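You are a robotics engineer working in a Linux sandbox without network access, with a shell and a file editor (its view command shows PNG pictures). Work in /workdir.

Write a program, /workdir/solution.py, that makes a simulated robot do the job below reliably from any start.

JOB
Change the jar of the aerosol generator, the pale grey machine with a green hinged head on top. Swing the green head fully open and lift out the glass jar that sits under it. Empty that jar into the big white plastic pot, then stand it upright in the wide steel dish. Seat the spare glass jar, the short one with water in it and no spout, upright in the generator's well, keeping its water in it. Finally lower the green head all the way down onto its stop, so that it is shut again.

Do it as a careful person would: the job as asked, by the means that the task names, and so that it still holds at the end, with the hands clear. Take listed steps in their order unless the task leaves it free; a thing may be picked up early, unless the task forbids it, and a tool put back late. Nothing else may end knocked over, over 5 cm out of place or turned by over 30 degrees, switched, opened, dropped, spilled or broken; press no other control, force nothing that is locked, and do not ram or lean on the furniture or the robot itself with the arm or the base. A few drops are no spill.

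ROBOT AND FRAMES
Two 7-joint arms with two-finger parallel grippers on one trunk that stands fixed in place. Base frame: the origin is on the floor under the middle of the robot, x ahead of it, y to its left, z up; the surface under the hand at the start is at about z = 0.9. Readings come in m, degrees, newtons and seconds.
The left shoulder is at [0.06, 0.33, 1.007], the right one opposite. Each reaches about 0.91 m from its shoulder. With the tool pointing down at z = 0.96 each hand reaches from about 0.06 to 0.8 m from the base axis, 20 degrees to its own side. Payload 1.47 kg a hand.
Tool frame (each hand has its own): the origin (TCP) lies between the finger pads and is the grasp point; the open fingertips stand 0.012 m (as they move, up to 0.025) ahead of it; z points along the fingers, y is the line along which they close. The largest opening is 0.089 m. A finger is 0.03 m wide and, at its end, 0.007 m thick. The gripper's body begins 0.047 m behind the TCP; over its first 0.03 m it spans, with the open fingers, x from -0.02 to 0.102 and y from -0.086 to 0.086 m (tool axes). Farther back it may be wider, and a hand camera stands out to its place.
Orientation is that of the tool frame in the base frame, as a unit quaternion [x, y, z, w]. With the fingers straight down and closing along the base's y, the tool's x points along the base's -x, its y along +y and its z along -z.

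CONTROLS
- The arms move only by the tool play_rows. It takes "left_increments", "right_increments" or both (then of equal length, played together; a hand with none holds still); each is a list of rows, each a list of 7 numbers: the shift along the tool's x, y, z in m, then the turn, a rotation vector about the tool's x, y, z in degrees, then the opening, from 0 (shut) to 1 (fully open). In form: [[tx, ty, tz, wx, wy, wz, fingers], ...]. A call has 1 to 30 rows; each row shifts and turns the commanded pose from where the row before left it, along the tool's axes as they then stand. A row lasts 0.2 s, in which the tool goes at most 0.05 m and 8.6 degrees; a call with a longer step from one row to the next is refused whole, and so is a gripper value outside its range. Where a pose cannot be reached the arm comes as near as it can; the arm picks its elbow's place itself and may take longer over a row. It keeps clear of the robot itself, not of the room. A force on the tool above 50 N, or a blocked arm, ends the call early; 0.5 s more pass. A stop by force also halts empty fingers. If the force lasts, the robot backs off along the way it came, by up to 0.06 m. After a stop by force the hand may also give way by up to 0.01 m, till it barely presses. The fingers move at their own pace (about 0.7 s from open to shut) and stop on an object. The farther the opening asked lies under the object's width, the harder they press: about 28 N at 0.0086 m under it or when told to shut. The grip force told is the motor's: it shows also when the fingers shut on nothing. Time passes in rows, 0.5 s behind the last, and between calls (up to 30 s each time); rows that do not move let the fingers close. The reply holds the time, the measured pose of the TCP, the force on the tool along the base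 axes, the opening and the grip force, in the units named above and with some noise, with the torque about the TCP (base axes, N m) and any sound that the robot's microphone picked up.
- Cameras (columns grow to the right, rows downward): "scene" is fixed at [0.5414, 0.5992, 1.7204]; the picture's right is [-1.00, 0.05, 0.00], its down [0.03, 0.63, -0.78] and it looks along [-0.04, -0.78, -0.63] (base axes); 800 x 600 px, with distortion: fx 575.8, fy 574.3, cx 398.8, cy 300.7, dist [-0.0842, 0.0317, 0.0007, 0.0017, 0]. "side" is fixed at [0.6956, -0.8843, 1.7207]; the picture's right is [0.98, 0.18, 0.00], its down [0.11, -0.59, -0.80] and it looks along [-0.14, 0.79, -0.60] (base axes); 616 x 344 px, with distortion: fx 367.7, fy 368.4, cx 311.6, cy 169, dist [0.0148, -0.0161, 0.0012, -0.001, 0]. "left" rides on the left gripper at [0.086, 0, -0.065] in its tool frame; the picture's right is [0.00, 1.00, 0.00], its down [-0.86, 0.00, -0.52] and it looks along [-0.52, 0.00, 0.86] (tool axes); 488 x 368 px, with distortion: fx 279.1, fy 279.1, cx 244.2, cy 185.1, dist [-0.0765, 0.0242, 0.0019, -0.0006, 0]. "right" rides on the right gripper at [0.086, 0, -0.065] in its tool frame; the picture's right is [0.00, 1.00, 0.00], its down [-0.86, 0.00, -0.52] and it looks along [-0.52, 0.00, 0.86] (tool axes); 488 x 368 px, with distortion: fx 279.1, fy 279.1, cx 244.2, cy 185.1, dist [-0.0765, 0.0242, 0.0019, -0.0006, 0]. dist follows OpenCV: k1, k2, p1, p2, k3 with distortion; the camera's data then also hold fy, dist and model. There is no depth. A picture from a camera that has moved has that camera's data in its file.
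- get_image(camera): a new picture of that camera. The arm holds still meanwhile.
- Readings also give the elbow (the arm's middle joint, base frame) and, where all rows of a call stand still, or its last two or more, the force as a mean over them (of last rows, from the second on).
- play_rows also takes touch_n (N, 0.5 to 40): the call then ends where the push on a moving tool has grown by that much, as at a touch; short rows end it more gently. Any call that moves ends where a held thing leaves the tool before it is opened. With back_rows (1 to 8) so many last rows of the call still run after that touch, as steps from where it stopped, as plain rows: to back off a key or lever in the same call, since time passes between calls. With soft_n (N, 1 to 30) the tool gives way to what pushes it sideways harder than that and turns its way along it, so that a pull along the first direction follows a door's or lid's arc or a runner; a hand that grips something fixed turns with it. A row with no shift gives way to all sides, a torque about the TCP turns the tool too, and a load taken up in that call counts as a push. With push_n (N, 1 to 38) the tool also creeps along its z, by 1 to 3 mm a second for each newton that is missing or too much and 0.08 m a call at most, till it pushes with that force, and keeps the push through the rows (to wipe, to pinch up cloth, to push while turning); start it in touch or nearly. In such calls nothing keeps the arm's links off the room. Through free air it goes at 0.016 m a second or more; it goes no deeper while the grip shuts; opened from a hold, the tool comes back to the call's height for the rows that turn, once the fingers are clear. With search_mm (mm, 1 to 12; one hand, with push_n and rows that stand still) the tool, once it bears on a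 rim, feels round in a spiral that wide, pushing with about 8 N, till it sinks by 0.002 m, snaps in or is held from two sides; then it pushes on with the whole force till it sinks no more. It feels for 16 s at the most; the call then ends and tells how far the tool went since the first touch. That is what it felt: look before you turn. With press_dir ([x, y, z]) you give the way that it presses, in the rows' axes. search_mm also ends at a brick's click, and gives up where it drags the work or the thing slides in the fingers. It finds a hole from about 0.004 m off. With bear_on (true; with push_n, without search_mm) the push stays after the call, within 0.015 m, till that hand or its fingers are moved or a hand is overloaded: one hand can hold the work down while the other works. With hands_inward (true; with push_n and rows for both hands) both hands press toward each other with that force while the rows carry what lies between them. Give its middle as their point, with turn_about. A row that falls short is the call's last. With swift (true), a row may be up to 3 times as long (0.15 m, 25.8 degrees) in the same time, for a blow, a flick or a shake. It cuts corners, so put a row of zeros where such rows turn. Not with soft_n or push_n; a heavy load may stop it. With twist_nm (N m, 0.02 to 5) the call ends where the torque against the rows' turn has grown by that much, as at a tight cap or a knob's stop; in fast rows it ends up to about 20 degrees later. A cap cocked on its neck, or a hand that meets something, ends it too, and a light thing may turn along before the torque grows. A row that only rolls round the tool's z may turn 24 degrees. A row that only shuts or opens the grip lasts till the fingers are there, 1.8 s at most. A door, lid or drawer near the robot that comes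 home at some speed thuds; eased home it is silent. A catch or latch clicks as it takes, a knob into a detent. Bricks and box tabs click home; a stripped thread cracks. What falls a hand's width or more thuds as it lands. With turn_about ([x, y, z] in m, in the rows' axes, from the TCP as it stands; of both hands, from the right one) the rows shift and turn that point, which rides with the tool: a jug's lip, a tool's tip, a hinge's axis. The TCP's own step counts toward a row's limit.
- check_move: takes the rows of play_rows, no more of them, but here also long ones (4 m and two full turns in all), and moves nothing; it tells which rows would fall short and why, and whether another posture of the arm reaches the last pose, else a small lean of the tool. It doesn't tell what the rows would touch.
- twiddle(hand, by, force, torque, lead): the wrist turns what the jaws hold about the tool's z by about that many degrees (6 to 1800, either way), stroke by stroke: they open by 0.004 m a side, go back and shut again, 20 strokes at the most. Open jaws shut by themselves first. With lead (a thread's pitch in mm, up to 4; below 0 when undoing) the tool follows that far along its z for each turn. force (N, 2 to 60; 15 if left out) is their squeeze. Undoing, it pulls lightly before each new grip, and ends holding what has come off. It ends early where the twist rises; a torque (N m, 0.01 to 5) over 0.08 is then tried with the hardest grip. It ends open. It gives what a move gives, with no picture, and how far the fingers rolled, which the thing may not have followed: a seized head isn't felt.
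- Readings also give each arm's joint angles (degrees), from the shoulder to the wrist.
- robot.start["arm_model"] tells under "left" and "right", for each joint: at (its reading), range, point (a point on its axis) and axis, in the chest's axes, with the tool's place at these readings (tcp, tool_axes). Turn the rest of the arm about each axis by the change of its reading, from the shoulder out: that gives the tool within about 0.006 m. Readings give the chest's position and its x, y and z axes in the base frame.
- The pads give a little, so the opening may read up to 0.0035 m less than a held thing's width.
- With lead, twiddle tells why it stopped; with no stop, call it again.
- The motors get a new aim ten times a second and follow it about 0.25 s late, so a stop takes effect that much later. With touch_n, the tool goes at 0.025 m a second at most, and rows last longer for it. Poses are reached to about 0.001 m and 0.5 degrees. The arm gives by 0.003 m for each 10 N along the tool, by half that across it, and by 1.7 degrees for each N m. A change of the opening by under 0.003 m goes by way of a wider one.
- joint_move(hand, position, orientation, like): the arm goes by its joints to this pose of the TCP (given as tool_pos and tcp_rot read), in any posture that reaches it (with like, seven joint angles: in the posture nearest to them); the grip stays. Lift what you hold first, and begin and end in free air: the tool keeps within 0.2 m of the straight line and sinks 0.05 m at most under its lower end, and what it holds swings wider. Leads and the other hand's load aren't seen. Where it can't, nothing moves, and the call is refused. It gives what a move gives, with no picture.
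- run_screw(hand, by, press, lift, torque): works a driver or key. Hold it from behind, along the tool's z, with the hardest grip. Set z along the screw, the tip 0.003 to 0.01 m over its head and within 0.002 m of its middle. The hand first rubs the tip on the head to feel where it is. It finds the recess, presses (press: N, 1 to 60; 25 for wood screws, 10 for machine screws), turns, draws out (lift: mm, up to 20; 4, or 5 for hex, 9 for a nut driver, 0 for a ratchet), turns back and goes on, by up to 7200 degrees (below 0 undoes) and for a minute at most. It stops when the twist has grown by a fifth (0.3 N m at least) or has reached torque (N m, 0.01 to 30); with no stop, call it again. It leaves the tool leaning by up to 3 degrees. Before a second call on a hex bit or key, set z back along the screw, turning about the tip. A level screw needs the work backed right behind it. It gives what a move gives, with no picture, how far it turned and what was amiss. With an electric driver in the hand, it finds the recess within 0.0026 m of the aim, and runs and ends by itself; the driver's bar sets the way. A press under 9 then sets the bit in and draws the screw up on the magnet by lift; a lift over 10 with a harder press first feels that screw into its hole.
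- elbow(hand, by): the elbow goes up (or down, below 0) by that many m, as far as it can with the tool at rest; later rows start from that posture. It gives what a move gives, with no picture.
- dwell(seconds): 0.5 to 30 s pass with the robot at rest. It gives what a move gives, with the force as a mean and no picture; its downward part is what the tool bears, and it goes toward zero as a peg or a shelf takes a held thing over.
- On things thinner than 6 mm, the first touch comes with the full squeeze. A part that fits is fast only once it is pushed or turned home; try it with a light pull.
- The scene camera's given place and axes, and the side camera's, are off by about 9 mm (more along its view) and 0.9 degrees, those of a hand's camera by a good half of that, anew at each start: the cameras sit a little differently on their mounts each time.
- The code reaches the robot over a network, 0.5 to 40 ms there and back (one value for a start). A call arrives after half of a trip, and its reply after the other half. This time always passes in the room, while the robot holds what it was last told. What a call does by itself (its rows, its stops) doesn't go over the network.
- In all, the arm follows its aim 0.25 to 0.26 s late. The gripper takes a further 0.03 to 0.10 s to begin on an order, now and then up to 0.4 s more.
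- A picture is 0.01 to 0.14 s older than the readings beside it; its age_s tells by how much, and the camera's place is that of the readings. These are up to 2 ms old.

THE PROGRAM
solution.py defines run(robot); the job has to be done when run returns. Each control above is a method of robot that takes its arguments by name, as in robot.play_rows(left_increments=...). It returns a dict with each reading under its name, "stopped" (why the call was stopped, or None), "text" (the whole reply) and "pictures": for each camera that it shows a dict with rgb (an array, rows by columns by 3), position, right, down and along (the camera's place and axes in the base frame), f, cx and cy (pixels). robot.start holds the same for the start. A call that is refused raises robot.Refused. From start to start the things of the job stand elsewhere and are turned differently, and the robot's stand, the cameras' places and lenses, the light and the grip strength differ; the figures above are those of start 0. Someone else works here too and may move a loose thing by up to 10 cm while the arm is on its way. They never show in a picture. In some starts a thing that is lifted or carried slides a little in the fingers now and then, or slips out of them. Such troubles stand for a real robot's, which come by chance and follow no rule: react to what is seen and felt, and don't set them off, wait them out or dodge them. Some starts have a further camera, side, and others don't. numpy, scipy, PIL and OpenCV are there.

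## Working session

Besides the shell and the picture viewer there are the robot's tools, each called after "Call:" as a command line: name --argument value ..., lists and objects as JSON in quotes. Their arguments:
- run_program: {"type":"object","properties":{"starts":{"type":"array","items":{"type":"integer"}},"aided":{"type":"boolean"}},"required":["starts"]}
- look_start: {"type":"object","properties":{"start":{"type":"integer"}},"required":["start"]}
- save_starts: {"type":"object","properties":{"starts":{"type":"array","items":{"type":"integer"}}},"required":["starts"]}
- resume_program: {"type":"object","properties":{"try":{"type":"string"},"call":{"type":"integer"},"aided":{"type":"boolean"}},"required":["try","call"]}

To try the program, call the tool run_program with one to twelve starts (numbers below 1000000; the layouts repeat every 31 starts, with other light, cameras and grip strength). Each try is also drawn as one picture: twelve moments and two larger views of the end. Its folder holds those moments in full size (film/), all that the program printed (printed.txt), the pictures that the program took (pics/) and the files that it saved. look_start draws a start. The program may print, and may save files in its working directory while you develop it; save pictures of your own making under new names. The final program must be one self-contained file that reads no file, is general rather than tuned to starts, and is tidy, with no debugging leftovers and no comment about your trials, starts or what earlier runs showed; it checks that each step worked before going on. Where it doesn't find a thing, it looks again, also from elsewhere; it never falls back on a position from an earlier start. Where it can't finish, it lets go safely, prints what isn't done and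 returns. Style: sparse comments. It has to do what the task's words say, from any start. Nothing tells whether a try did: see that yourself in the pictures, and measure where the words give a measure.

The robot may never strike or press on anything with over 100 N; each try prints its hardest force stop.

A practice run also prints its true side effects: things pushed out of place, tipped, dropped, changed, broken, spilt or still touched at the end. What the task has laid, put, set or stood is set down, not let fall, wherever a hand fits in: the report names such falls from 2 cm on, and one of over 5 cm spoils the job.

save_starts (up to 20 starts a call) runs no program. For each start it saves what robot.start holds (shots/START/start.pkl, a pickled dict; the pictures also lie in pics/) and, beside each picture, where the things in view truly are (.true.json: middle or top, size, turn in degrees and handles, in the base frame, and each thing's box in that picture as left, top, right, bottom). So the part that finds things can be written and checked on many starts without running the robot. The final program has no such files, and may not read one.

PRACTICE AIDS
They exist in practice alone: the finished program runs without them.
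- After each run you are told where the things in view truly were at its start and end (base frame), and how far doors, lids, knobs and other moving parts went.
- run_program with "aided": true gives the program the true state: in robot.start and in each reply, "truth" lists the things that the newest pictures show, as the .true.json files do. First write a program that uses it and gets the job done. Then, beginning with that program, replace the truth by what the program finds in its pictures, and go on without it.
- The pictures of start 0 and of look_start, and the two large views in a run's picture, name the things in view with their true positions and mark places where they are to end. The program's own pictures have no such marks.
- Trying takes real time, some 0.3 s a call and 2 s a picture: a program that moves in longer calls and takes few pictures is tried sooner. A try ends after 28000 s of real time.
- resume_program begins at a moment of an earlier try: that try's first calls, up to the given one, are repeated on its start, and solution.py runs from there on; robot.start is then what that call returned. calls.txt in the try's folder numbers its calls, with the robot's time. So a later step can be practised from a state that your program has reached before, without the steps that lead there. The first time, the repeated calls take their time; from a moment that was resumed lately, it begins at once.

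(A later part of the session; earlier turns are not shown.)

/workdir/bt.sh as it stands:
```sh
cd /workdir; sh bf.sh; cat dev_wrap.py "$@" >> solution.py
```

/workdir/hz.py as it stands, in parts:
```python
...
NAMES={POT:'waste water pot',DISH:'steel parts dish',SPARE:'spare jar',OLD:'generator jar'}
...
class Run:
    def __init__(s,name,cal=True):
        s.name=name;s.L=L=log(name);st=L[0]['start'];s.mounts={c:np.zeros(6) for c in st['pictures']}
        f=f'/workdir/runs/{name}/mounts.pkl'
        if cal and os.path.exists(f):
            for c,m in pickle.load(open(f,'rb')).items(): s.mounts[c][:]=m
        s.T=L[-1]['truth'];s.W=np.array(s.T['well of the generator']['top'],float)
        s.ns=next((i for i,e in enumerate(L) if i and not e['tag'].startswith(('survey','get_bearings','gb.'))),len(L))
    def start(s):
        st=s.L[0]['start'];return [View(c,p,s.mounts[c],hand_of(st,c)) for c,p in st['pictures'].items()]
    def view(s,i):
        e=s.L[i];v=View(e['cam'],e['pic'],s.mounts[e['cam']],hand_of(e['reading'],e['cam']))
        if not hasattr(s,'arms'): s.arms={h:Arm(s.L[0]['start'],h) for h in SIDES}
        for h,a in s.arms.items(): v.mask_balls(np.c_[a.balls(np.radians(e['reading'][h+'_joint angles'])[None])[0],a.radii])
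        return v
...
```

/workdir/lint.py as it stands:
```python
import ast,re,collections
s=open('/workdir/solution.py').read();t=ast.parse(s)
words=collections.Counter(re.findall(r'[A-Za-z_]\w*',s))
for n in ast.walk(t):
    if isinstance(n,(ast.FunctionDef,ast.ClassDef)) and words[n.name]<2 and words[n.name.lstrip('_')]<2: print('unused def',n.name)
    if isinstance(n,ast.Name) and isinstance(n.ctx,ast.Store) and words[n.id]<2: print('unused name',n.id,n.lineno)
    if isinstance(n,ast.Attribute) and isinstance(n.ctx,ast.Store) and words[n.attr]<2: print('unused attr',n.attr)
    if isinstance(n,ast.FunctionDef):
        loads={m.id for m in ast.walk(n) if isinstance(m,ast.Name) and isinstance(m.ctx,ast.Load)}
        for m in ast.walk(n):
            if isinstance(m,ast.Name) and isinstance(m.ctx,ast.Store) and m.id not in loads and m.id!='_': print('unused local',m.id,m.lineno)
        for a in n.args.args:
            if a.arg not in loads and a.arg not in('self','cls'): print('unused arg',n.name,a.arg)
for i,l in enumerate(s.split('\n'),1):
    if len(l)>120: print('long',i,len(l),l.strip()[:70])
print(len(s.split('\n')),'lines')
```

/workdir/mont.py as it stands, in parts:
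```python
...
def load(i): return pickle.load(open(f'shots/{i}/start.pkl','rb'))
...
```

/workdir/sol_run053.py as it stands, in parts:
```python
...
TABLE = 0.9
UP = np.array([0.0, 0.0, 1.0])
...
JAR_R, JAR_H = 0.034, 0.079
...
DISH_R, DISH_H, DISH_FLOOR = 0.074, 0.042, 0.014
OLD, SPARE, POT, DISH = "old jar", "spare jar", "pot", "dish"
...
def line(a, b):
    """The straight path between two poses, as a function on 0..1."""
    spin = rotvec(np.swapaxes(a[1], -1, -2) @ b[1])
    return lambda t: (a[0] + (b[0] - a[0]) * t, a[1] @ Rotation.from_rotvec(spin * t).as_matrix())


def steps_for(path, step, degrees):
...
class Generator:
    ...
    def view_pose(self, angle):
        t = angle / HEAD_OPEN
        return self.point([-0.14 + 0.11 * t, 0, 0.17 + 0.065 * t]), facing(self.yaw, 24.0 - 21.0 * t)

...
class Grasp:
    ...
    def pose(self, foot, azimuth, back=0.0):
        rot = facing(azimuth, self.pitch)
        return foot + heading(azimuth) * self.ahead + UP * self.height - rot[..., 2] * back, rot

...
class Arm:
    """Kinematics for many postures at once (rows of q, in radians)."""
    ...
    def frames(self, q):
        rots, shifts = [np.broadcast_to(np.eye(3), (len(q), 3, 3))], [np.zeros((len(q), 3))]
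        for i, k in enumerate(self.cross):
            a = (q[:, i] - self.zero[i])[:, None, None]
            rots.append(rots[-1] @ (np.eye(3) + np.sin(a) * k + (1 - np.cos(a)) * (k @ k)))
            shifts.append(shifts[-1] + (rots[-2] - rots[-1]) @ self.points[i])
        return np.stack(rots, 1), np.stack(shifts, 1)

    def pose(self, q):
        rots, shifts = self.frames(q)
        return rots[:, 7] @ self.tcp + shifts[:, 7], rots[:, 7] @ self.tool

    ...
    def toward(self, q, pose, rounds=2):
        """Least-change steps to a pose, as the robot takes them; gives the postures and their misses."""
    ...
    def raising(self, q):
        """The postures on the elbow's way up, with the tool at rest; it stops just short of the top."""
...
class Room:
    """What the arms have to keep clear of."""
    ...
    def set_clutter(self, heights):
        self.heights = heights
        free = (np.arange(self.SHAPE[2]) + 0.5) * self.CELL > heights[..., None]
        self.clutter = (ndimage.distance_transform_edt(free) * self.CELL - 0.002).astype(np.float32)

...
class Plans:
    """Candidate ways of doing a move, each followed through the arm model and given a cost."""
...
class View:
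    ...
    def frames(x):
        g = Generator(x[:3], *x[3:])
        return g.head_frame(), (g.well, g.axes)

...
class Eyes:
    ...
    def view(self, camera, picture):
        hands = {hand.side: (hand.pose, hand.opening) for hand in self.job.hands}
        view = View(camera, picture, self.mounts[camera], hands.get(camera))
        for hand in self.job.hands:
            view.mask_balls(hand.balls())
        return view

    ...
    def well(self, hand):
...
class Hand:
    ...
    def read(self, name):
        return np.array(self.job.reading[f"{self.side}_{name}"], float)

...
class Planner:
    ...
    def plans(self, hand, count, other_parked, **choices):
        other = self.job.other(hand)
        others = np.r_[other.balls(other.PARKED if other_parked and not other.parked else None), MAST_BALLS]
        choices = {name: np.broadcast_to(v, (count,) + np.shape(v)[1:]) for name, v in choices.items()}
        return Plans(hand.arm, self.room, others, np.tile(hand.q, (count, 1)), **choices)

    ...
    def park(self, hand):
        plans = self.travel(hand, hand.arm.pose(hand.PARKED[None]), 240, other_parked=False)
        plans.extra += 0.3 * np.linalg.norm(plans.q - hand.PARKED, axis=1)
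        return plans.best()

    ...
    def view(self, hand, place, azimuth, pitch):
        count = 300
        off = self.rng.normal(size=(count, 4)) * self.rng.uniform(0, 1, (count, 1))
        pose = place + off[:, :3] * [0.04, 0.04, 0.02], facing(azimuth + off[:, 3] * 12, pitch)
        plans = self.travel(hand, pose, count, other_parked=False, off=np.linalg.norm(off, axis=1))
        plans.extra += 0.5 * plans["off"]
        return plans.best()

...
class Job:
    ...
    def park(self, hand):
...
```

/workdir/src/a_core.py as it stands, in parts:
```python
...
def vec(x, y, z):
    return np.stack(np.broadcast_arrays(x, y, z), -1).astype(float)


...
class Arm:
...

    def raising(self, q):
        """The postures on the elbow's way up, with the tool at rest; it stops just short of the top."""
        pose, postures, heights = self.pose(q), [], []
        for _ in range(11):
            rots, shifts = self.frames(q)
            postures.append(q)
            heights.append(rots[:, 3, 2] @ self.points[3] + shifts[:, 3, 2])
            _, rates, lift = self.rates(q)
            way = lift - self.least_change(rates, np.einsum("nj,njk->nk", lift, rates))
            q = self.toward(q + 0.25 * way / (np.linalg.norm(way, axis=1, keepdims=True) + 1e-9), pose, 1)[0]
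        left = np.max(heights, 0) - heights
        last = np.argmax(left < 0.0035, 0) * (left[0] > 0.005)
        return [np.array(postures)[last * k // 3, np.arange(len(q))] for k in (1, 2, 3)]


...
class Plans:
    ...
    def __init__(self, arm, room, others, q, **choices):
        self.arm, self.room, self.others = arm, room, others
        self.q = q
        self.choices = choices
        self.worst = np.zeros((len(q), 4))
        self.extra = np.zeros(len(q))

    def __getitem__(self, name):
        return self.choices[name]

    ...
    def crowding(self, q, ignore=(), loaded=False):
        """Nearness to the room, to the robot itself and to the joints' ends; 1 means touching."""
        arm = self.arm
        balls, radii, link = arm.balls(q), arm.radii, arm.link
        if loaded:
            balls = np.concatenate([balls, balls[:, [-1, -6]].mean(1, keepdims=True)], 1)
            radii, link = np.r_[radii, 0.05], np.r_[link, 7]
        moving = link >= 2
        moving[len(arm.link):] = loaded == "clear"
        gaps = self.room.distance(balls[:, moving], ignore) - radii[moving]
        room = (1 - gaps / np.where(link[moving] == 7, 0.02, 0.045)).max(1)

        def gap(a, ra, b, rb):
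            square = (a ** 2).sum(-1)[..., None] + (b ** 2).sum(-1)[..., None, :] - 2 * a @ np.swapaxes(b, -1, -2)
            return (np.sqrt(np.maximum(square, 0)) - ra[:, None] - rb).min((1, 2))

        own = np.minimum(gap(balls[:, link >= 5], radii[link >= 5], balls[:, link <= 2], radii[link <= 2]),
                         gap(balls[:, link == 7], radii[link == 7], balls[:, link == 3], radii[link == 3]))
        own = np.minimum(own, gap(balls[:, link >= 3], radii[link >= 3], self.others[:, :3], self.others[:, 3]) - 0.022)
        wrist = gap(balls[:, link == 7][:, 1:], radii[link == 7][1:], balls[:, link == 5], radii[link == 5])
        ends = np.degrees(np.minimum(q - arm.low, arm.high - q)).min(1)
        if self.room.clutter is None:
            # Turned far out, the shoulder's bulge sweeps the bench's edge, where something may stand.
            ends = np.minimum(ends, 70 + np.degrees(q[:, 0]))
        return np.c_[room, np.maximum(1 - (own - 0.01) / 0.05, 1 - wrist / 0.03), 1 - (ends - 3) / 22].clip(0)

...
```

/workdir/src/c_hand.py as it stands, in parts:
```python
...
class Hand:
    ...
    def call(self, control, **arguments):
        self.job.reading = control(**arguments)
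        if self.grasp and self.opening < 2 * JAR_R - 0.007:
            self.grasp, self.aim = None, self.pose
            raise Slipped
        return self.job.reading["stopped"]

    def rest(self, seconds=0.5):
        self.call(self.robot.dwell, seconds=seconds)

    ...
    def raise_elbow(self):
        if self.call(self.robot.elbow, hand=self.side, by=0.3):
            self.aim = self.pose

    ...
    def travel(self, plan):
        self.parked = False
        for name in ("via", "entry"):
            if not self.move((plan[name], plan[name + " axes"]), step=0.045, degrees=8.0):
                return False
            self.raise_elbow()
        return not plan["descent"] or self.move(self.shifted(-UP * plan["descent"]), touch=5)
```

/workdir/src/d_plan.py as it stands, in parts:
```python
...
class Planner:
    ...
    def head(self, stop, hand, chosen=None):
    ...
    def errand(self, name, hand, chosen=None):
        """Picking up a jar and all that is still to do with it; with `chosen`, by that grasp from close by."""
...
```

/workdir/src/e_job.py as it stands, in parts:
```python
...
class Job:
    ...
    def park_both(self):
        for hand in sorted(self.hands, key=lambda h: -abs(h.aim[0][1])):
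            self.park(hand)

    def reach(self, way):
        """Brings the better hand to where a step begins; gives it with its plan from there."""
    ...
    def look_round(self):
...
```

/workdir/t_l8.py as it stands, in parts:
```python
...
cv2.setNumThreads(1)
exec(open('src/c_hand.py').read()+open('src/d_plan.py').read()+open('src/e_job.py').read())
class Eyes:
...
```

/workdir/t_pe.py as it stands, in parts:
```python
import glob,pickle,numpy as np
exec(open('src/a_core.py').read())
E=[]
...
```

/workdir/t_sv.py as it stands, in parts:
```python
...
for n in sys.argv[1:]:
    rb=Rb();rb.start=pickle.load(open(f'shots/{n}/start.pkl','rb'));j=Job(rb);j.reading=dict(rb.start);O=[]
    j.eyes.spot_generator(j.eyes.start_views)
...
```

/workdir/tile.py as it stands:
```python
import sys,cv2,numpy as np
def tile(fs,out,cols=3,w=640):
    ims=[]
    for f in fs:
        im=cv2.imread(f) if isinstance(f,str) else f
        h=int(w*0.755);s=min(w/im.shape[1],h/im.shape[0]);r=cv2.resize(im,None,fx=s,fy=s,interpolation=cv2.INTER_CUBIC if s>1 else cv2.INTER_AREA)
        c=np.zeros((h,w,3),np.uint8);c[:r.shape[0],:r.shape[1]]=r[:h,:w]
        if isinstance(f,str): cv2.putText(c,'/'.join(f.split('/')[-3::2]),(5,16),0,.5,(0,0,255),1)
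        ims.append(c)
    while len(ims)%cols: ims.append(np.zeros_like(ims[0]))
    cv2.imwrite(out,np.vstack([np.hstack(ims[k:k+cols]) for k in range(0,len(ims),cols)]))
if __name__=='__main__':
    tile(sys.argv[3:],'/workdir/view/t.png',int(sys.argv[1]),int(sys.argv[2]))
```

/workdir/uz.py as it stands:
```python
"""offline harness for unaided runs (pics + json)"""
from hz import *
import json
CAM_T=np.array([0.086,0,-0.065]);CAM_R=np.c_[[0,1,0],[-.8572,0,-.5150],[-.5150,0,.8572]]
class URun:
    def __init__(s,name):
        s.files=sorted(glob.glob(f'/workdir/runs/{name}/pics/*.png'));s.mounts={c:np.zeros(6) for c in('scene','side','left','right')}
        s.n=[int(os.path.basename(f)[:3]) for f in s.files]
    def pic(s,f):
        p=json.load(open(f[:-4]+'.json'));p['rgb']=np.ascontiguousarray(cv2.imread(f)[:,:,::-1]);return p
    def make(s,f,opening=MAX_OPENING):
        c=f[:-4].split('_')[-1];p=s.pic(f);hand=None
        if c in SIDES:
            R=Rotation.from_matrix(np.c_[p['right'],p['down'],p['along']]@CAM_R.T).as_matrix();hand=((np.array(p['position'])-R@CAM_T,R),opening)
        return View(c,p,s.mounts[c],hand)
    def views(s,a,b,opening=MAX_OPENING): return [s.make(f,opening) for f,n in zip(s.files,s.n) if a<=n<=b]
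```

```bash
cd /workdir && cat > t_el.py <<'E'
from hz import *
st=pickle.load(open('shots/1054/start.pkl','rb'))
arm=Arm(st,'left')
def profile(q,sign,n=16):
    q=np.radians([q]);pose=arm.pose(q);out=[];prev=None
    for k in range(n):
        rots,shifts=arm.frames(q);h=(rots[:,3,2]@arm.points[3]+shifts[:,3,2])[0]
        out.append((np.degrees(q[0]).round(),round(h,4)))
        _,rates,lift=arm.rates(q)
        way=np.linalg.svd(rates[0].T)[2][-1][None]
        if prev is None: way*=sign*np.sign(way[0]@lift[0])
        else: way*=np.sign(way[0]@prev[0])
        prev=way
        q=arm.toward(q+.25*way,pose,2)[0]
    return out
q=[-22.2,-72.7,1.1,131.3,22.2,75.6,-23.4]
print([np.degrees(a).round() for a in arm.raising(np.radians([q]))])
for s in(1,-1):
    for a,h in profile(q,s): print(s,a,h)
print(np.degrees(arm.low),np.degrees(arm.high))
E
python t_el.py
```

```text
[array([[-22., -73.,   1., 131.,  22.,  76., -23.]]), array([[-22., -73.,   1., 131.,  22.,  76., -23.]]), array([[-22., -73.,   1., 131.,  22.,  76., -23.]])]
1 [-22. -73.   1. 131.  22.  76. -23.] 1.1442
1 [-13. -73.  -0. 132.  15.  73. -16.] 1.144
1 [ -3. -73.  -1. 132.   7.  71.  -9.] 1.1432
1 [  6. -73.  -3. 132.  -1.  71.  -2.] 1.1417
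1 [ 15. -74.  -4. 132.  -9.  72.   6.] 1.1396
1 [ 24. -74.  -5. 132. -17.  74.  13.] 1.1368
1 [ 34. -75.  -6. 131. -24.  77.  20.] 1.1336
1 [ 43. -76.  -6. 130. -31.  81.  26.] 1.13
1 [ 53. -76.  -6. 129. -38.  86.  32.] 1.1264
1 [ 63. -77.  -5. 128. -44.  92.  38.] 1.123
1 [ 73. -78.  -4. 127. -49.  98.  43.] 1.1201
1 [ 83. -78.  -3. 126. -54. 106.  48.] 1.118
1 [ 93. -78.  -2. 126. -59. 113.  53.] 1.117
1 [103. -78.   0. 125. -63. 121.  57.] 1.1174
1 [114. -78.   2. 124. -66. 130.  61.] 1.1192
1 [124. -77.   4. 123. -70. 138.  65.] 1.1225
-1 [-22. -73.   1. 131.  22.  76. -23.] 1.1442
-1 [-32. -73.   2. 131.  29.  79. -30.] 1.1438
-1 [-42. -73.   3. 130.  36.  84. -36.] 1.143
-1 [-52. -73.   3. 129.  42.  90. -42.] 1.1418
-1 [-62. -73.   3. 128.  48.  96. -48.] 1.1405
-1 [-72. -74.   3. 127.  53. 103. -53.] 1.1394
-1 [-82. -74.   2. 126.  57. 111. -57.] 1.1387
-1 [-93. -74.   1. 125.  61. 119. -61.] 1.1385
-1 [-103.  -74.   -0.  124.   65.  127.  -65.] 1.139
-1 [-113.  -74.   -1.  123.   69.  135.  -69.] 1.1404
-1 [-123.  -73.   -2.  122.   72.  144.  -73.] 1.1427
-1 [-134.  -72.   -4.  121.   75.  152.  -76.] 1.146
-1 [-144.  -71.   -5.  120.   78.  161.  -80.] 1.1502
-1 [-154.  -70.   -6.  119.   80.  170.  -84.] 1.1554
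-1 [-164.  -69.   -7.  118.   82.  178.  -88.] 1.1613
-1 [-169.  -68.   -8.  117.   80.  178.  -93.] 1.1668
[-175. -116. -175.   -3. -175.  -95. -175.] [175. 118. 175. 181. 175. 178. 175.]
```

```bash
cd /workdir && cat t_dry.py; cat emu.py | head -60; ls shots | wc -l; ls shots | sort -n | tr '\n' ' '; nproc; free -g
```

```text
"""dry jar in the dish: score variants"""
from uz import *
cv2.setNumThreads(1)
W=[0,0]
def support(name, views, feet, slack, axes=np.eye(3), water=None):
    count = 24 if slack > 0.003 else 48
    results = []
    for view in views:
        eye = view.pose()[0]
        pixels = slack * view.lens[0, 0] / np.median(np.linalg.norm(feet + UP * 0.04 - eye, axis=-1))
        blur = float(np.clip(np.round(pixels * 2) / 2, 1.0, 8.0))
        c=cylinder_outline(feet, axes, GLASS_R, GLASS_H, eye, count);s,seen=view.glass_inside(c, blur)
        s=s+W[0]*view.edge_along(c,blur)[0]
        if W[1]: e,n=view.edge_along(placed(circle(GLASS_R,GLASS_H,count),feet,axes),blur);s=s+W[1]*(e*n).mean(-1,keepdims=True)
        results.append((s,seen))
    return pooled(results, 0.25)
import hz;hz.support=support
VAR=[(0,0),(.5,0),(1,0),(0,1),(.5,.5)];rng=np.random.default_rng(0);out=[]
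def cases():
    U=URun('041_start1018');calibrate(U.views(13,68)+U.views(0,0),U.mounts);f=np.array([.378,-.125,.914])
    yield '1018',U.views(156,156),f,'close'
    yield '1018',U.views(163,212),f,'survey'
    yield '1018',U.views(13,68),f,'absent'
    for r in [r for r in RUNS if int(r[:3])>=22 and r[:3] not in('032','040')]:
        R=Run(r);ii=[i for i in R.idx('handle.look_for_jar.find') if R.L[i]['emptied'] and R.L[i]['jar']==OLD and .91<R.foot(i,OLD)[2]<.92]
        if not ii: continue
        f=R.foot(ii[0],OLD);yield r,[R.view(ii[0])],f,'close'
        later=[i for i in R.idx('look_round') if i>ii[0]][:10]
        if later: yield r,[R.view(i) for i in later],f,'survey'
        yield r,[R.view(i) for i in R.idx('look_round')[:10]],f,'absent'
for r,V,f,kind in cases():
    for w in VAR:
        W[:]=w;a,p=candidates(OLD,V,f,(.004,.004),rng,1)[0]
        b=max([s for s,q in candidates(OLD,V,f,(.12,.12),rng) if np.linalg.norm(q-f)>.012]+[0]) if kind=='close' else 0
        out.append((r,kind,w,a,b,np.linalg.norm(p-f)*1e3))
pickle.dump(out,open('view/dry.pkl','wb'));S={}
for o in out: S.setdefault(o[1:3],[]).append(o)
for k,v in sorted(S.items()):
    a=np.array([x[3:] for x in v]);print(k,len(v),'score min %.2f p5 %.2f med %.2f max %.2f | false max %.2f p90 %.2f | margin min %.2f | err max %.1f'%(a[:,0].min(),np.percentile(a[:,0],5),np.median(a[:,0]),a[:,0].max(),a[:,1].max(),np.percentile(a[:,1],90),(a[:,0]-a[:,1]).min(),a[:,2].max()))
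from kin import *
from devlib import ori
np.set_printoptions(precision=1,suppress=True,linewidth=150)
def jac(a,q):
    p,R,P,A=a.fk(q);return p,R,np.r_[np.cross(A,p-P).T,A.T]
def step(a,q,p1,R1,w=np.ones(7)):
    for it in range(20):
        p,R,J=jac(a,q);e=np.r_[p1-p,Rot.from_matrix(R1@R.T).as_rotvec()]
        if np.abs(e).max()<1e-5: break
        Jw=J*w;q=q+w*(Jw.T@np.linalg.solve(Jw@Jw.T+1e-5*np.eye(6),e))
    return q
def path(a,q,p1,R1,n=20,**k):
    p,R,_,_=a.fk(q);w=Rot.from_matrix(R.T@R1).as_rotvec()
    for t in np.linspace(0,1,n+1)[1:]: q=step(a,q,p+(p1-p)*t,R@Rot.from_rotvec(w*t).as_matrix(),**k)
    return q
if __name__=='__main__':
    a=Arm(load(0),'right');W=np.array([.755,-.09,1])
    Q=np.radians([[18.3,-30.3,0.9,100.4,0.8,79.8,-0.7],[4.8,-2.8,22.1,102.1,-38.2,35.4,50.0],[0.1,-4.0,26.0,118.5,-106.7,25.3,117.4],[3.3,-2.8,29.6,130.3,-132.6,47.9,145.2],[106.4,-57.8,-86.9,107.3,-163.6,-12.3,103.7],[175.6,-28.5,-155.3,50.6,-173.8,-49.0,159.1]])
    for i in range(5):
        p,R,_,_=a.fk(Q[i+1]);print(np.degrees(path(a,Q[i],p,R)),np.degrees(Q[i+1]),p*1000)
31
0 1 2 4 5 6 7 8 9 10 11 12 13 14 15 16 17 18 19 20 21 22 23 24 25 26 27 28 29 30 1054 2
               total        used        free      shared  buff/cache   available
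Mem:               3           0           3           0           0           3
Swap:              0           0           0
```

```bash
cd /workdir && ls shots/0 shots/0/pics; python - <<'E'
import json,glob
f=glob.glob('/workdir/shots/0/**/*.true.json',recursive=True);print(f)
print(open(f[0]).read()[:900])
E
```

```text
shots/0:
pics
start.pkl

shots/0/pics:
000_left.json
000_left.png
000_left.true.json
000_right.json
000_right.png
000_right.true.json
000_scene.json
000_scene.png
000_scene.true.json
000_side.json
000_side.png
000_side.true.json
['/workdir/shots/0/pics/000_side.true.json', '/workdir/shots/0/pics/000_scene.true.json', '/workdir/shots/0/pics/000_right.true.json', '/workdir/shots/0/pics/000_left.true.json']
{"time_s": 0.0, "things": [{"name": "generator head", "centre": [0.774, -0.09, 1.091], "handles": [[0.688, -0.09, 1.094]], "moves": "turns", "axis": [0.0, 1.0, 0.0], "pivot": [0.844, -0.09, 1.09], "now": -0.0, "shut_open": [0.0, 100.0], "box": [358, 171, 426, 206]}, {"name": "generator jar", "centre": [0.755, -0.09, 1.039], "size": [0.068, 0.068, 0.079], "yaw": -90.0, "tilt": 0, "foot_top_z": [1.0, 1.079], "box": [371, 193, 398, 212]}, {"name": "waste water pot", "centre": [0.399, -0.399, 0.965], "size": [0.124, 0.121, 0.13], "yaw": -18.0, "tilt": 0, "foot_top_z": [0.9, 1.03], "box": [195, 250, 253, 323]}, {"name": "steel parts dish", "centre": [0.34, -0.035, 0.921], "size": [0.15, 0.146, 0.042], "yaw": 130.0, "tilt": 0, "foot_top_z": [0.9, 0.942], "box": [228, 179, 275, 214]}, {"name": "spare jar", "centre": [0.45, 0.122, 0.939], "size": [0.068, 0.068, 0.079], "yaw": -6.0, "tilt": 0, "f
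```

```bash
cd /workdir && cat > t_el2.py <<'E'
"""dry run of all travels with an elbow that searches both ways; python t_el2.py seed layouts..."""
from hz import *
import json
cv2.setNumThreads(1)
exec(open('src/c_hand.py').read()+open('src/d_plan.py').read()+open('src/e_job.py').read())
class Eyes:
    def __init__(s,j): pass
class Rb: pass
def sweep(arm,q0):
    pose=arm.pose(q0[None]);Q=[q0];H=[]
    for sign in(1,-1):
        q=q0[None];prev=None
        for k in range(13):
            _,rates,lift=arm.rates(q);way=np.linalg.svd(rates[0].T)[2][-1][None]
            way*=sign*np.sign(way[0,np.abs(way[0]).argmax()]) if prev is None else np.sign(way[0]@prev[0])
            prev=way;q,miss=arm.toward(np.clip(q+.25*way,arm.low,arm.high),pose,2)
            if miss[0]>.001 or np.minimum(q-arm.low,arm.high-q).min()<.02: break
            Q.append(q[0])
    Q=np.array(Q);rots,shifts=arm.frames(Q);H=rots[:,3,2]@arm.points[3]+shifts[:,3,2]
    return Q[H.argmax()],H.max()-H[0]
REC=[]
def setq(h,q):
    h.job.reading[h.side+'_joint angles']=np.degrees(q)
def move(h,path,**k):
    path=path if callable(path) else line(h.aim,path);q=h.q[None]
    for t in np.linspace(0,1,steps_for(path,.03,6)+1)[1:]: q,miss=h.arm.toward(q,path(t),3)
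    setq(h,q[0]);h.aim=path(1.0);return True
def raise_elbow(h):
    q=h.q;m=h.arm.raising(q[None])[-1][0];g,gain=sweep(h.arm,q)
    d=np.linalg.norm((h.aim[0]-.22*h.aim[1][:,2]-h.arm.shoulder)[:2])
    REC.append((TAG,d,gain,np.degrees(np.linalg.norm(m-q)),np.degrees(np.linalg.norm(g-m)) if gain>.004 else 0));setq(h,m)
Hand.move=move;Hand.raise_elbow=raise_elbow
seed=int(sys.argv[1])
for n in sys.argv[2:]:
    rb=Rb();rb.start=pickle.load(open(f'shots/{n}/start.pkl','rb'));T={t['name']:t for f in glob.glob(f'shots/{n}/pics/*.true.json') for t in json.load(open(f))['things']}
    j=Job(rb);j.reading=dict(rb.start);j.rng=j.planner.rng=np.random.default_rng(seed*100+int(n));room=j.room
    room.generator=g=Generator(T['well of the generator']['top'],0,0)
    j.eyes.take_fixed=lambda:[];j.eyes.take=lambda c:c
    try:
        TAG=n+' survey';V=j.look_round()
        room.feet={k:np.array(T[v]['centre'][:2]+[T[v]['centre'][2]-JAR_H/2 if 'jar' in k else TABLE]) for k,v in NAMES.items()};room.set_clutter(np.zeros(Room.SHAPE[:2])+.001)
        TAG=n+' head';h,p=j.reach(lambda *a:j.planner.head(100,*a));g.angle=100;h.move(g.view_pose(100))
        TAG=n+' old';h,p=j.reach(lambda *a:j.planner.errand(OLD,*a))
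        TAG=n+' spare';room.feet[OLD]=room.feet[DISH]+UP*DISH_FLOOR;h,p=j.reach(lambda *a:j.planner.errand(SPARE,*a))
        TAG=n+' park';j.park_both()
        print(n,'views',len(V),flush=True)
    except Exception as e: print(n,TAG,repr(e))
pickle.dump(REC,open(f'view/el_{seed}.pkl','wb'))
E
L=$(ls shots | grep -v 1054 | sort -n | tr '\n' ' '); (OMP_NUM_THREADS=1 OPENBLAS_NUM_THREADS=1 timeout 560 python t_el2.py 1 $L > view/el1.txt 2>&1 &) ; OMP_NUM_THREADS=1 OPENBLAS_NUM_THREADS=1 timeout 560 python t_el2.py 2 $L > view/el2.txt 2>&1; cat view/el1.txt view/el2.txt | tr '\n' ';'
```

```text
0 views 8;1 views 8;2 views 8;4 views 8;5 views 8;6 views 8;7 views 8;8 views 8;9 views 8;10 views 8;11 views 8;12 views 8;13 views 8;14 views 8;15 views 8;16 views 8;17 views 8;18 views 8;0 views 8;1 views 8;2 views 8;4 views 8;5 views 8;6 views 8;7 views 8;8 views 8;9 views 8;10 views 8;11 views 8;12 views 8;13 views 8;14 views 8;15 views 8;16 views 8;17 views 8;18 views 8;19 views 8;
```

```bash
cd /workdir && sed -i "s/^pickle.dump(REC/    pickle.dump(REC/" t_el2.py && L=$(ls shots | grep -v 1054 | sort -n | tr '\n' ' '); R=$(ls shots | grep -v 1054 | sort -nr | tr '\n' ' '); (OMP_NUM_THREADS=1 OPENBLAS_NUM_THREADS=1 timeout 540 python t_el2.py 1 $L > view/el1.txt 2>&1 &) ; OMP_NUM_THREADS=1 OPENBLAS_NUM_THREADS=1 timeout 540 python t_el2.py 2 $R > view/el2.txt 2>&1; sleep 2; cat > t_el3.py <<'E'
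import pickle,glob,numpy as np
R=[r for f in glob.glob('view/el_*.pkl') for r in pickle.load(open(f,'rb'))]
a=np.array([r[1:] for r in R]);print(len(a))
for lo,hi in zip([0,.03,.06,.08,.1,.12,.15,.2,.3],[.03,.06,.08,.1,.12,.15,.2,.3,1]):
    m=(a[:,0]>=lo)&(a[:,0]<hi)
    if m.any(): print(lo,hi,m.sum(),'mismatch>45:',(a[m,3]>45).sum(),'max %.0f'%a[m,3].max(),'model swing max %.0f'%a[m,2].max())
for r in R:
    if r[4]>45: print(r[0],'d %.3f gain %.3f model %.0f mism %.0f'%r[1:])
E
python t_el3.py; grep -v "views 8" view/el?.txt
```

```text
1140
0.03 0.06 2 mismatch>45: 2 max 259 model swing max 85
0.06 0.08 23 mismatch>45: 6 max 248 model swing max 137
0.08 0.1 32 mismatch>45: 1 max 57 model swing max 85
0.1 0.12 22 mismatch>45: 0 max 43 model swing max 113
0.12 0.15 45 mismatch>45: 0 max 29 model swing max 126
0.15 0.2 113 mismatch>45: 0 max 43 model swing max 126
0.2 0.3 440 mismatch>45: 0 max 43 model swing max 124
0.3 1 463 mismatch>45: 26 max 97 model swing max 96
0 survey d 0.064 gain 0.007 model 0 mism 183
1 old d 0.511 gain 0.006 model 14 mism 71
1 spare d 0.513 gain 0.004 model 0 mism 86
5 survey d 0.070 gain 0.011 model 0 mism 140
6 head d 0.317 gain 0.004 model 0 mism 56
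6 old d 0.405 gain 0.019 model 55 mism 57
7 survey d 0.388 gain 0.044 model 66 mism 71
7 head d 0.312 gain 0.005 model 29 mism 56
7 old d 0.420 gain 0.013 model 42 mism 57
9 spare d 0.406 gain 0.005 model 0 mism 57
10 spare d 0.514 gain 0.004 model 0 mism 71
11 survey d 0.409 gain 0.005 model 0 mism 57
12 survey d 0.069 gain 0.008 model 0 mism 127
13 survey d 0.382 gain 0.007 model 14 mism 57
16 survey d 0.379 gain 0.008 model 28 mism 57
17 survey d 0.405 gain 0.004 model 0 mism 57
17 spare d 0.410 gain 0.004 model 0 mism 57
17 spare d 0.405 gain 0.005 model 0 mism 71
18 survey d 0.380 gain 0.017 model 27 mism 97
30 head d 0.374 gain 0.009 model 43 mism 56
29 survey d 0.363 gain 0.016 model 42 mism 57
28 survey d 0.305 gain 0.011 model 28 mism 57
28 survey d 0.066 gain 0.015 model 0 mism 123
28 survey d 0.402 gain 0.004 model 0 mism 57
27 survey d 0.396 gain 0.005 model 0 mism 57
27 old d 0.527 gain 0.021 model 56 mism 57
26 old d 0.364 gain 0.005 model 0 mism 57
22 survey d 0.039 gain 0.022 model 85 mism 259
22 survey d 0.400 gain 0.011 model 28 mism 57
22 survey d 0.378 gain 0.005 model 0 mism 71
22 survey d 0.038 gain 0.027 model 0 mism 175
20 park d 0.062 gain 0.005 model 0 mism 182
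18 survey d 0.080 gain 0.005 model 0 mism 57
18 spare d 0.404 gain 0.010 model 28 mism 71
15 survey d 0.063 gain 0.038 model 127 mism 248
```

```bash
cd /workdir && python - <<'E'
import re
def sub(f,a,b):
    s=open(f).read();assert s.count(a)==1,(f,a,s.count(a));open(f,'w').write(s.replace(a,b))
sub('src/a_core.py','''    def raising(self, q):
''','''    def over_shoulder(self, pose):
        """With the wrist there, raising the elbow would swing it far round for a few millimetres of height."""
        return np.linalg.norm((pose[0] - 0.22 * pose[1][..., 2] - self.shoulder)[..., :2], axis=-1) < 0.11

    def raising(self, q):
''')
sub('src/a_core.py','* (left[0] > 0.005)\n','* (left[0] > 0.005) * ~self.over_shoulder(pose)\n')
sub('src/a_core.py','''        self.extra = np.zeros(len(q))

''','''        self.extra = np.zeros(len(q))
        self.wary = room.clutter is None and np.degrees(q[0, 0]) > -70

''')
sub('src/a_core.py','''        if self.room.clutter is None:
            # Turned far out, the shoulder's bulge sweeps the bench's edge, where something may stand.''','''        if self.wary:
            # Turned far out, the shoulder's bulge sweeps the bench's edge, where something unseen may stand.''')
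sub('src/c_hand.py','''        if self.call(self.robot.elbow, hand=self.side, by=0.3):
''','''        if self.arm.over_shoulder(self.aim):
            self.rest()
        elif self.call(self.robot.elbow, hand=self.side, by=0.3):
''')
E
cat > t_el4.py <<'E'
"""can the arm get out of odd postures? python t_el4.py seed count"""
src=open('t_el2.py').read().split('seed=int')[0];exec(src)
rng=np.random.default_rng(int(sys.argv[1]))
def job(n):
    rb=Rb();rb.start=pickle.load(open(f'shots/{n}/start.pkl','rb'));T={t['name']:t for f in glob.glob(f'shots/{n}/pics/*.true.json') for t in json.load(open(f))['things']}
    j=Job(rb);j.reading=dict(rb.start);j.rng=j.planner.rng=rng;j.room.generator=Generator(T['well of the generator']['top'],0,0)
    for h in j.hands: setq(h,h.PARKED);p=h.arm.pose(h.q[None]);h.aim=p[0][0],p[1][0];h.parked=True
    return j
TAG=''
def trial(j,h,q):
    setq(h,q);p=h.arm.pose(q[None]);h.aim=p[0][0],p[1][0];h.parked=False;REC.clear()
    c=j.planner.plans(h,1,False).crowding(q[None])[0]
    try: j.park(h);r='ok'
    except Failure: r='STUCK'
    print(r,np.degrees(q).round(),c.round(1),'legs',len(REC),np.degrees(h.q).round(),flush=True)
j=job(1054);h=j.hands[0]
for k in range(3): trial(j,h,np.radians([-143.3,-71.6,-5.0,120.7,77.3,160.5,-79.7]))
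for k in range(int(sys.argv[2])):
    j=job(rng.choice([n for n in range(31) if n!=3]));h=j.hands[k%2];well=j.room.generator.well;middle=h.arm.shoulder[1];sign=np.sign(middle)
    x,y,z,az,pitch=Job.VIEWS[rng.integers(4)]
    h.travel(j.planner.view(h,vec(max(well[0]+x,.29),np.clip(well[1]+sign*y,middle-.38,middle+.38),z),sign*az,pitch))
    q=h.q[None];pose=h.arm.pose(q);prev=rng.normal(size=7)
    for s in range(rng.integers(3,13)):
        way=np.linalg.svd(h.arm.rates(q)[1][0].T)[2][-1];way*=np.sign(way@prev);prev=way
        q2,miss=h.arm.toward(np.clip(q+.25*way,h.arm.low,h.arm.high),pose,2)
        if miss[0]>.001 or j.planner.plans(h,1,False).crowding(q2)[0,:2].max()>1: break
        q=q2
    trial(j,h,q[0])
E
export OMP_NUM_THREADS=1 OPENBLAS_NUM_THREADS=1; (timeout 400 python t_el4.py 1 25 > view/a.txt 2>&1 &); timeout 400 python t_el4.py 2 25 > view/b.txt 2>&1; sleep 20; cat view/a.txt view/b.txt
```

```text
ok [-143.  -72.   -5.  121.   77.  160.  -80.] [1.7 0.6 0.3] legs 2 [-91. -25.  11.  84.   6. 115.  -8.]
ok [-143.  -72.   -5.  121.   77.  160.  -80.] [1.7 0.6 0.3] legs 2 [-92. -25.  12.  84.   6. 115.  -8.]
ok [-143.  -72.   -5.  121.   77.  160.  -80.] [1.7 0.6 0.3] legs 2 [-92. -25.  11.  84.   6. 115.  -8.]
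ok [-51. -42.  20. 106.  48.  98. -61.] [0.  0.  0.3] legs 2 [-46. -26. -13.  84.  -8. 116.   9.]
ok [-148.  -52.   25.  112.   81.  132.  -89.] [0.8 0.  0. ] legs 2 [-98. -26.  14.  84.   8. 116. -10.]
ok [-12. -55.  20. 119.  -4.  77.  30.] [0. 0. 0.] legs 2 [-42. -26. -15.  84.  -9. 116.  10.]
ok [117. -57. -11. 121. -65. 115.  77.] [0.5 0.  0. ] legs 2 [-42. -26. -15.  84.  -9. 116.  10.]
ok [-156.  -49.   34.  106.   85.  136.  -94.] [0.7 0.  0.3] legs 2 [-99. -26.  15.  84.   8. 116. -11.]
ok [-30. -70.  -2. 131.  26.  77. -32.] [0.  0.3 0. ] legs 2 [-43. -26. -14.  84.  -9. 116.  10.]
ok [-84. -24.  24.  93.  48. 110. -85.] [0.1 0.  0. ] legs 2 [-68. -24.  -1.  84.  -1. 115.   0.]
ok [ 21. -68.   3. 132. -12.  68.  18.] [0. 0. 0.] legs 2 [-42. -26. -15.  84.  -9. 116.  10.]
ok [-18. -59.  37. 109.   9.  86.  37.] [0.  0.7 0. ] legs 2 [-42. -26. -15.  84.  -9. 116.  10.]
ok [ 32. -26.  42. 126. -63.  60.  99.] [0.  0.3 0. ] legs 2 [-40. -26. -16.  84. -10. 116.  11.]
ok [ 87. -61. -30. 108. -38.  90.   9.] [0.1 0.  0. ] legs 2 [-42. -26. -15.  84.  -9. 116.  10.]
ok [ 95. -77. -25.  94. -54. 115.  -1.] [0.5 0.  0. ] legs 2 [-43. -26. -15.  84.  -9. 116.  10.]
ok [ -9. -70.  58. 142.   4.  27.  51.] [0.  0.9 0. ] legs 2 [-42. -26. -15.  84.  -9. 116.  10.]
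ok [ 81. -70. -36.  82. -46. 112. -22.] [0. 0. 0.] legs 2 [-42. -26. -15.  84.  -9. 116.  10.]
ok [-108.  -51.   34.   96.   75.  126.  -79.] [0.4 0.  0. ] legs 2 [-84. -25.   8.  84.   4. 115.  -5.]
ok [ 51. -70.  -1. 130. -34.  81.  39.] [0. 0. 0.] legs 2 [-42. -26. -15.  84.  -9. 116.  10.]
ok [-173.  -50.   37.  102.   90.  142.  -96.] [0.7 0.  1.1] legs 2 [-96. -26.  14.  84.   8. 116. -10.]
ok [-75. -11.  -8.  93.  48.  94. -82.] [0. 0. 0.] legs 2 [-67. -24.  -2.  84.  -1. 115.   1.]
ok [-84. -63.  27. 103.  75. 122. -62.] [0.1 0.7 0. ] legs 2 [-46. -26. -13.  84.  -8. 116.   8.]
ok [ 87. -43.  -8. 143. -82.  79.  97.] [0.1 0.  0. ] legs 2 [-42. -26. -15.  84.  -9. 116.  10.]
ok [-74. -16.  36.  87.  44.  96. -70.] [0. 0. 0.] legs 2 [-50. -25. -11.  84.  -6. 116.   7.]
ok [-25. -34.  63.  84.  -7.  94.  64.] [0. 1. 0.] legs 2 [-42. -26. -15.  84.  -9. 116.  10.]
ok [118.  -8. -39.  82. -49. 110.  91.] [0.  0.1 0. ] legs 2 [-33. -27. -19.  84. -12. 117.  14.]
ok [-38. -66.   7. 125.  12.  79.  -6.] [0. 1. 0.] legs 2 [-44. -26. -14.  84.  -8. 116.   9.]
ok [ 75. -48. -10. 114. -53. 107.  74.] [0. 0. 0.] legs 2 [-42. -26. -15.  84.  -9. 116.  10.]
ok [-143.  -72.   -5.  121.   77.  160.  -80.] [1.7 0.6 0.3] legs 2 [-93. -25.  12.  84.   7. 116.  -9.]
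ok [-143.  -72.   -5.  121.   77.  160.  -80.] [1.7 0.6 0.3] legs 2 [-91. -25.  11.  84.   6. 115.  -8.]
ok [-143.  -72.   -5.  121.   77.  160.  -80.] [1.7 0.6 0.3] legs 2 [-92. -25.  12.  84.   6. 116.  -8.]
ok [ 73.  -3.   2.  82. -42.  97.  82.] [0.  0.1 0. ] legs 2 [-42. -26. -15.  84.  -9. 116.  10.]
ok [ 77. -69.  -3. 128. -50.  96.  54.] [0. 0. 0.] legs 2 [-42. -26. -15.  84.  -9. 116.  10.]
ok [ 47. -21. -60.  84.  10.  85. -53.] [0. 0. 0.] legs 2 [-42. -26. -15.  84.  -9. 116.  10.]
ok [110. -15. -28. 122. -83.  86. 108.] [0.1 0.  0. ] legs 2 [-35. -27. -18.  84. -11. 117.  13.]
ok [ 70. -53. -51.  83. -27.  96. -32.] [0. 0. 0.] legs 2 [-42. -26. -15.  84.  -9. 116.  10.]
ok [ 69. -32. -30. 103. -16.  70.  -1.] [0. 0. 0.] legs 2 [-42. -26. -15.  84.  -9. 116.  10.]
ok [ -18. -116.   16.  172.   31.   50.  -11.] [0.  0.2 1.1] legs 2 [-42. -26. -15.  84.  -9. 116.  10.]
ok [ 97.  -4. -22.  80. -45. 106.  88.] [0.1 0.1 0. ] legs 2 [-45. -26. -14.  84.  -8. 116.   9.]
ok [-93. -20.  47.  86.  51. 101. -74.] [0.1 0.  0. ] legs 2 [-42. -26. -15.  84.  -9. 116.  10.]
ok [ -3. -61. -22. 126.  -6.  64. -18.] [0. 0. 0.] legs 2 [-42. -26. -15.  84.  -9. 116.  10.]
ok [ 26. -36.  42. 134. -58.  48.  95.] [0.  0.4 0. ] legs 2 [-42. -26. -15.  84.  -9. 116.  10.]
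ok [101. -18. -19.  91. -50. 112.  91.] [0.1 0.5 0. ] legs 2 [-36. -27. -18.  84. -11. 117.  13.]
ok [150. -21. -51. 118. -84. 110. 112.] [0.  0.6 0. ] legs 2 [-35. -27. -19.  84. -11. 117.  13.]
ok [ -6. -54.  60. 131. -26.  34.  76.] [0. 1. 0.] legs 2 [-42. -26. -15.  84.  -9. 116.  10.]
ok [ -1. -46.  32. 107. -11.  88.  53.] [0.  0.2 0. ] legs 2 [-41. -26. -15.  84.  -9. 116.  10.]
ok [-32. -77.  10. 130.  33.  80. -22.] [0.  0.8 0. ] legs 2 [-43. -26. -14.  84.  -9. 116.  10.]
ok [-41. -65.  -4. 129.  29.  78. -40.] [0.  0.9 0. ] legs 2 [-45. -26. -13.  84.  -8. 116.   9.]
ok [ 18. -66. -32. 119. -19.  71. -17.] [0. 0. 0.] legs 2 [-42. -26. -15.  84.  -9. 116.  10.]
ok [-153.  -54.   25.  112.   83.  140.  -92.] [0.9 0.  0.1] legs 2 [-91. -25.  11.  84.   6. 115.  -8.]
ok [132. -46. -30. 140. -92. 110. 103.] [0.4 0.2 0. ] legs 2 [-40. -26. -16.  84. -10. 116.  11.]
ok [-61. -34.  17. 102.  46. 103. -73.] [0.  0.  0.7] legs 2 [-61. -25.  -5.  84.  -3. 115.   3.]
ok [116. -59. -32. 105. -54.  96.  30.] [0.5 0.  0. ] legs 2 [-42. -26. -15.  84.  -9. 116.  10.]
ok [-116.  -17.   54.   80.   51.  110.  -86.] [0.1 0.  0. ] legs 2 [-80. -25.   5.  84.   3. 115.  -4.]
ok [-111.  -68.   32.   91.  101.  131.  -56.] [0.4 0.  0. ] legs 2 [-93. -25.  12.  84.   7. 116.  -9.]
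ok [ 21. -18. -58.  81.  19.  99. -72.] [0. 0. 0.] legs 2 [-42. -26. -15.  84.  -9. 116.  10.]
```

```bash
cd /workdir && sh bt.sh && python lint.py; cat wat.py
```

```text
unused arg d_survey views
unused arg d_find h
unused arg d_head h
unused arg d_held r
unused def __getitem__
unused def _glare
unused def __getattr__
long 1786 196 if f.f_code.co_name not in('run','<lambda>','<genexpr>','call','play',
long 1797 228 if o and 'centre' in t and t['name'] not in('generator head','memory c
long 1802 124 return np.array(t['centre'][:2]+[t['centre'][2]-JAR_H/2+.0005 if 'jar'
long 1805 254 s.log.append(dict(tag=stack(),n=s.n,cam=camera,pic=r['pictures'][camer
long 1806 138 feet=dict(s.job.room.feet),gen=s.job.room.generator and dict(vars(s.jo
long 1813 211 extra=[l for l in r['text'].split('\n') if l and not l.startswith(('le
long 1814 177 if (r['stopped'] and 'as much as was asked' not in r['stopped']) or [e
long 1816 213 print(' *',s.n,stack(),'t',r['time_s'],side[0],r[side+'_tool_pos'],'op
long 1824 165 def pl(b): return '%.1f %s %s'%(b['cost'],b['worst'].round(1).tolist()
long 1829 141 spy_method(Job,'pinch',lambda j,r,h:(not r or abs(h.read('ft_force')).
long 1832 125 spy_method(Job,'look_round',lambda j,r,*a:sum(v.hand is not None for v
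long 1838 132 s=e.job.robot;o={n[:3]:f-s.foot(n) for n,f in e.room.feet.items()};o['
long 1839 216 if r or big(list(o.values()),.003) or s.n>100: print('  survey',s.n,r,
long 1857 228 if big(d[:2],.003) or abs(d[2])>.004 or abs(abs(tilt)-tt)>3 or abs(h.g
long 1859 143 spy_method(Eyes,'well',lambda e,r,h:big(r-true_gen(e.job.robot).well,.
long 1868 162 pickle.dump(s.log,open('log.pkl','wb'));pickle.dump(s.job.eyes.mounts,
1869 lines
"""before pour / after pour / seated spare, per run: python wat.py 048"""
import sys,glob,json,cv2,numpy as np
from tile import tile
ims=[]
for d in sorted(glob.glob(f'runs/{sys.argv[1]}_*')):
    fs=sorted(glob.glob(d+'/pics/*.png'));cam=[f[:-4].split('_')[-1] for f in fs]
    sc=[i for i,c in enumerate(cam) if c=='scene' and i>6]
    # scene pictures while holding: 2 at the pot, then 2 at the dish
    pot2,dish1=sc[-3],sc[-2]
    for i in (pot2-1,pot2+2,len(fs)-4):
        im=cv2.imread(fs[i]).astype(np.float32);im=(im*225/np.percentile(im,98)).clip(0,255).astype(np.uint8)[88:368,104:384].copy()
        im=cv2.resize(im,(250,250));cv2.putText(im,d.split('start')[1]+' '+fs[i].split('/')[-1][:-4],(3,14),0,.45,(0,0,255),1);ims.append(im)
while len(ims)%6: ims.append(np.zeros_like(ims[0]))
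cv2.imwrite('view/t.png',np.vstack([np.hstack(ims[k:k+6]) for k in range(0,len(ims),6)]))
```

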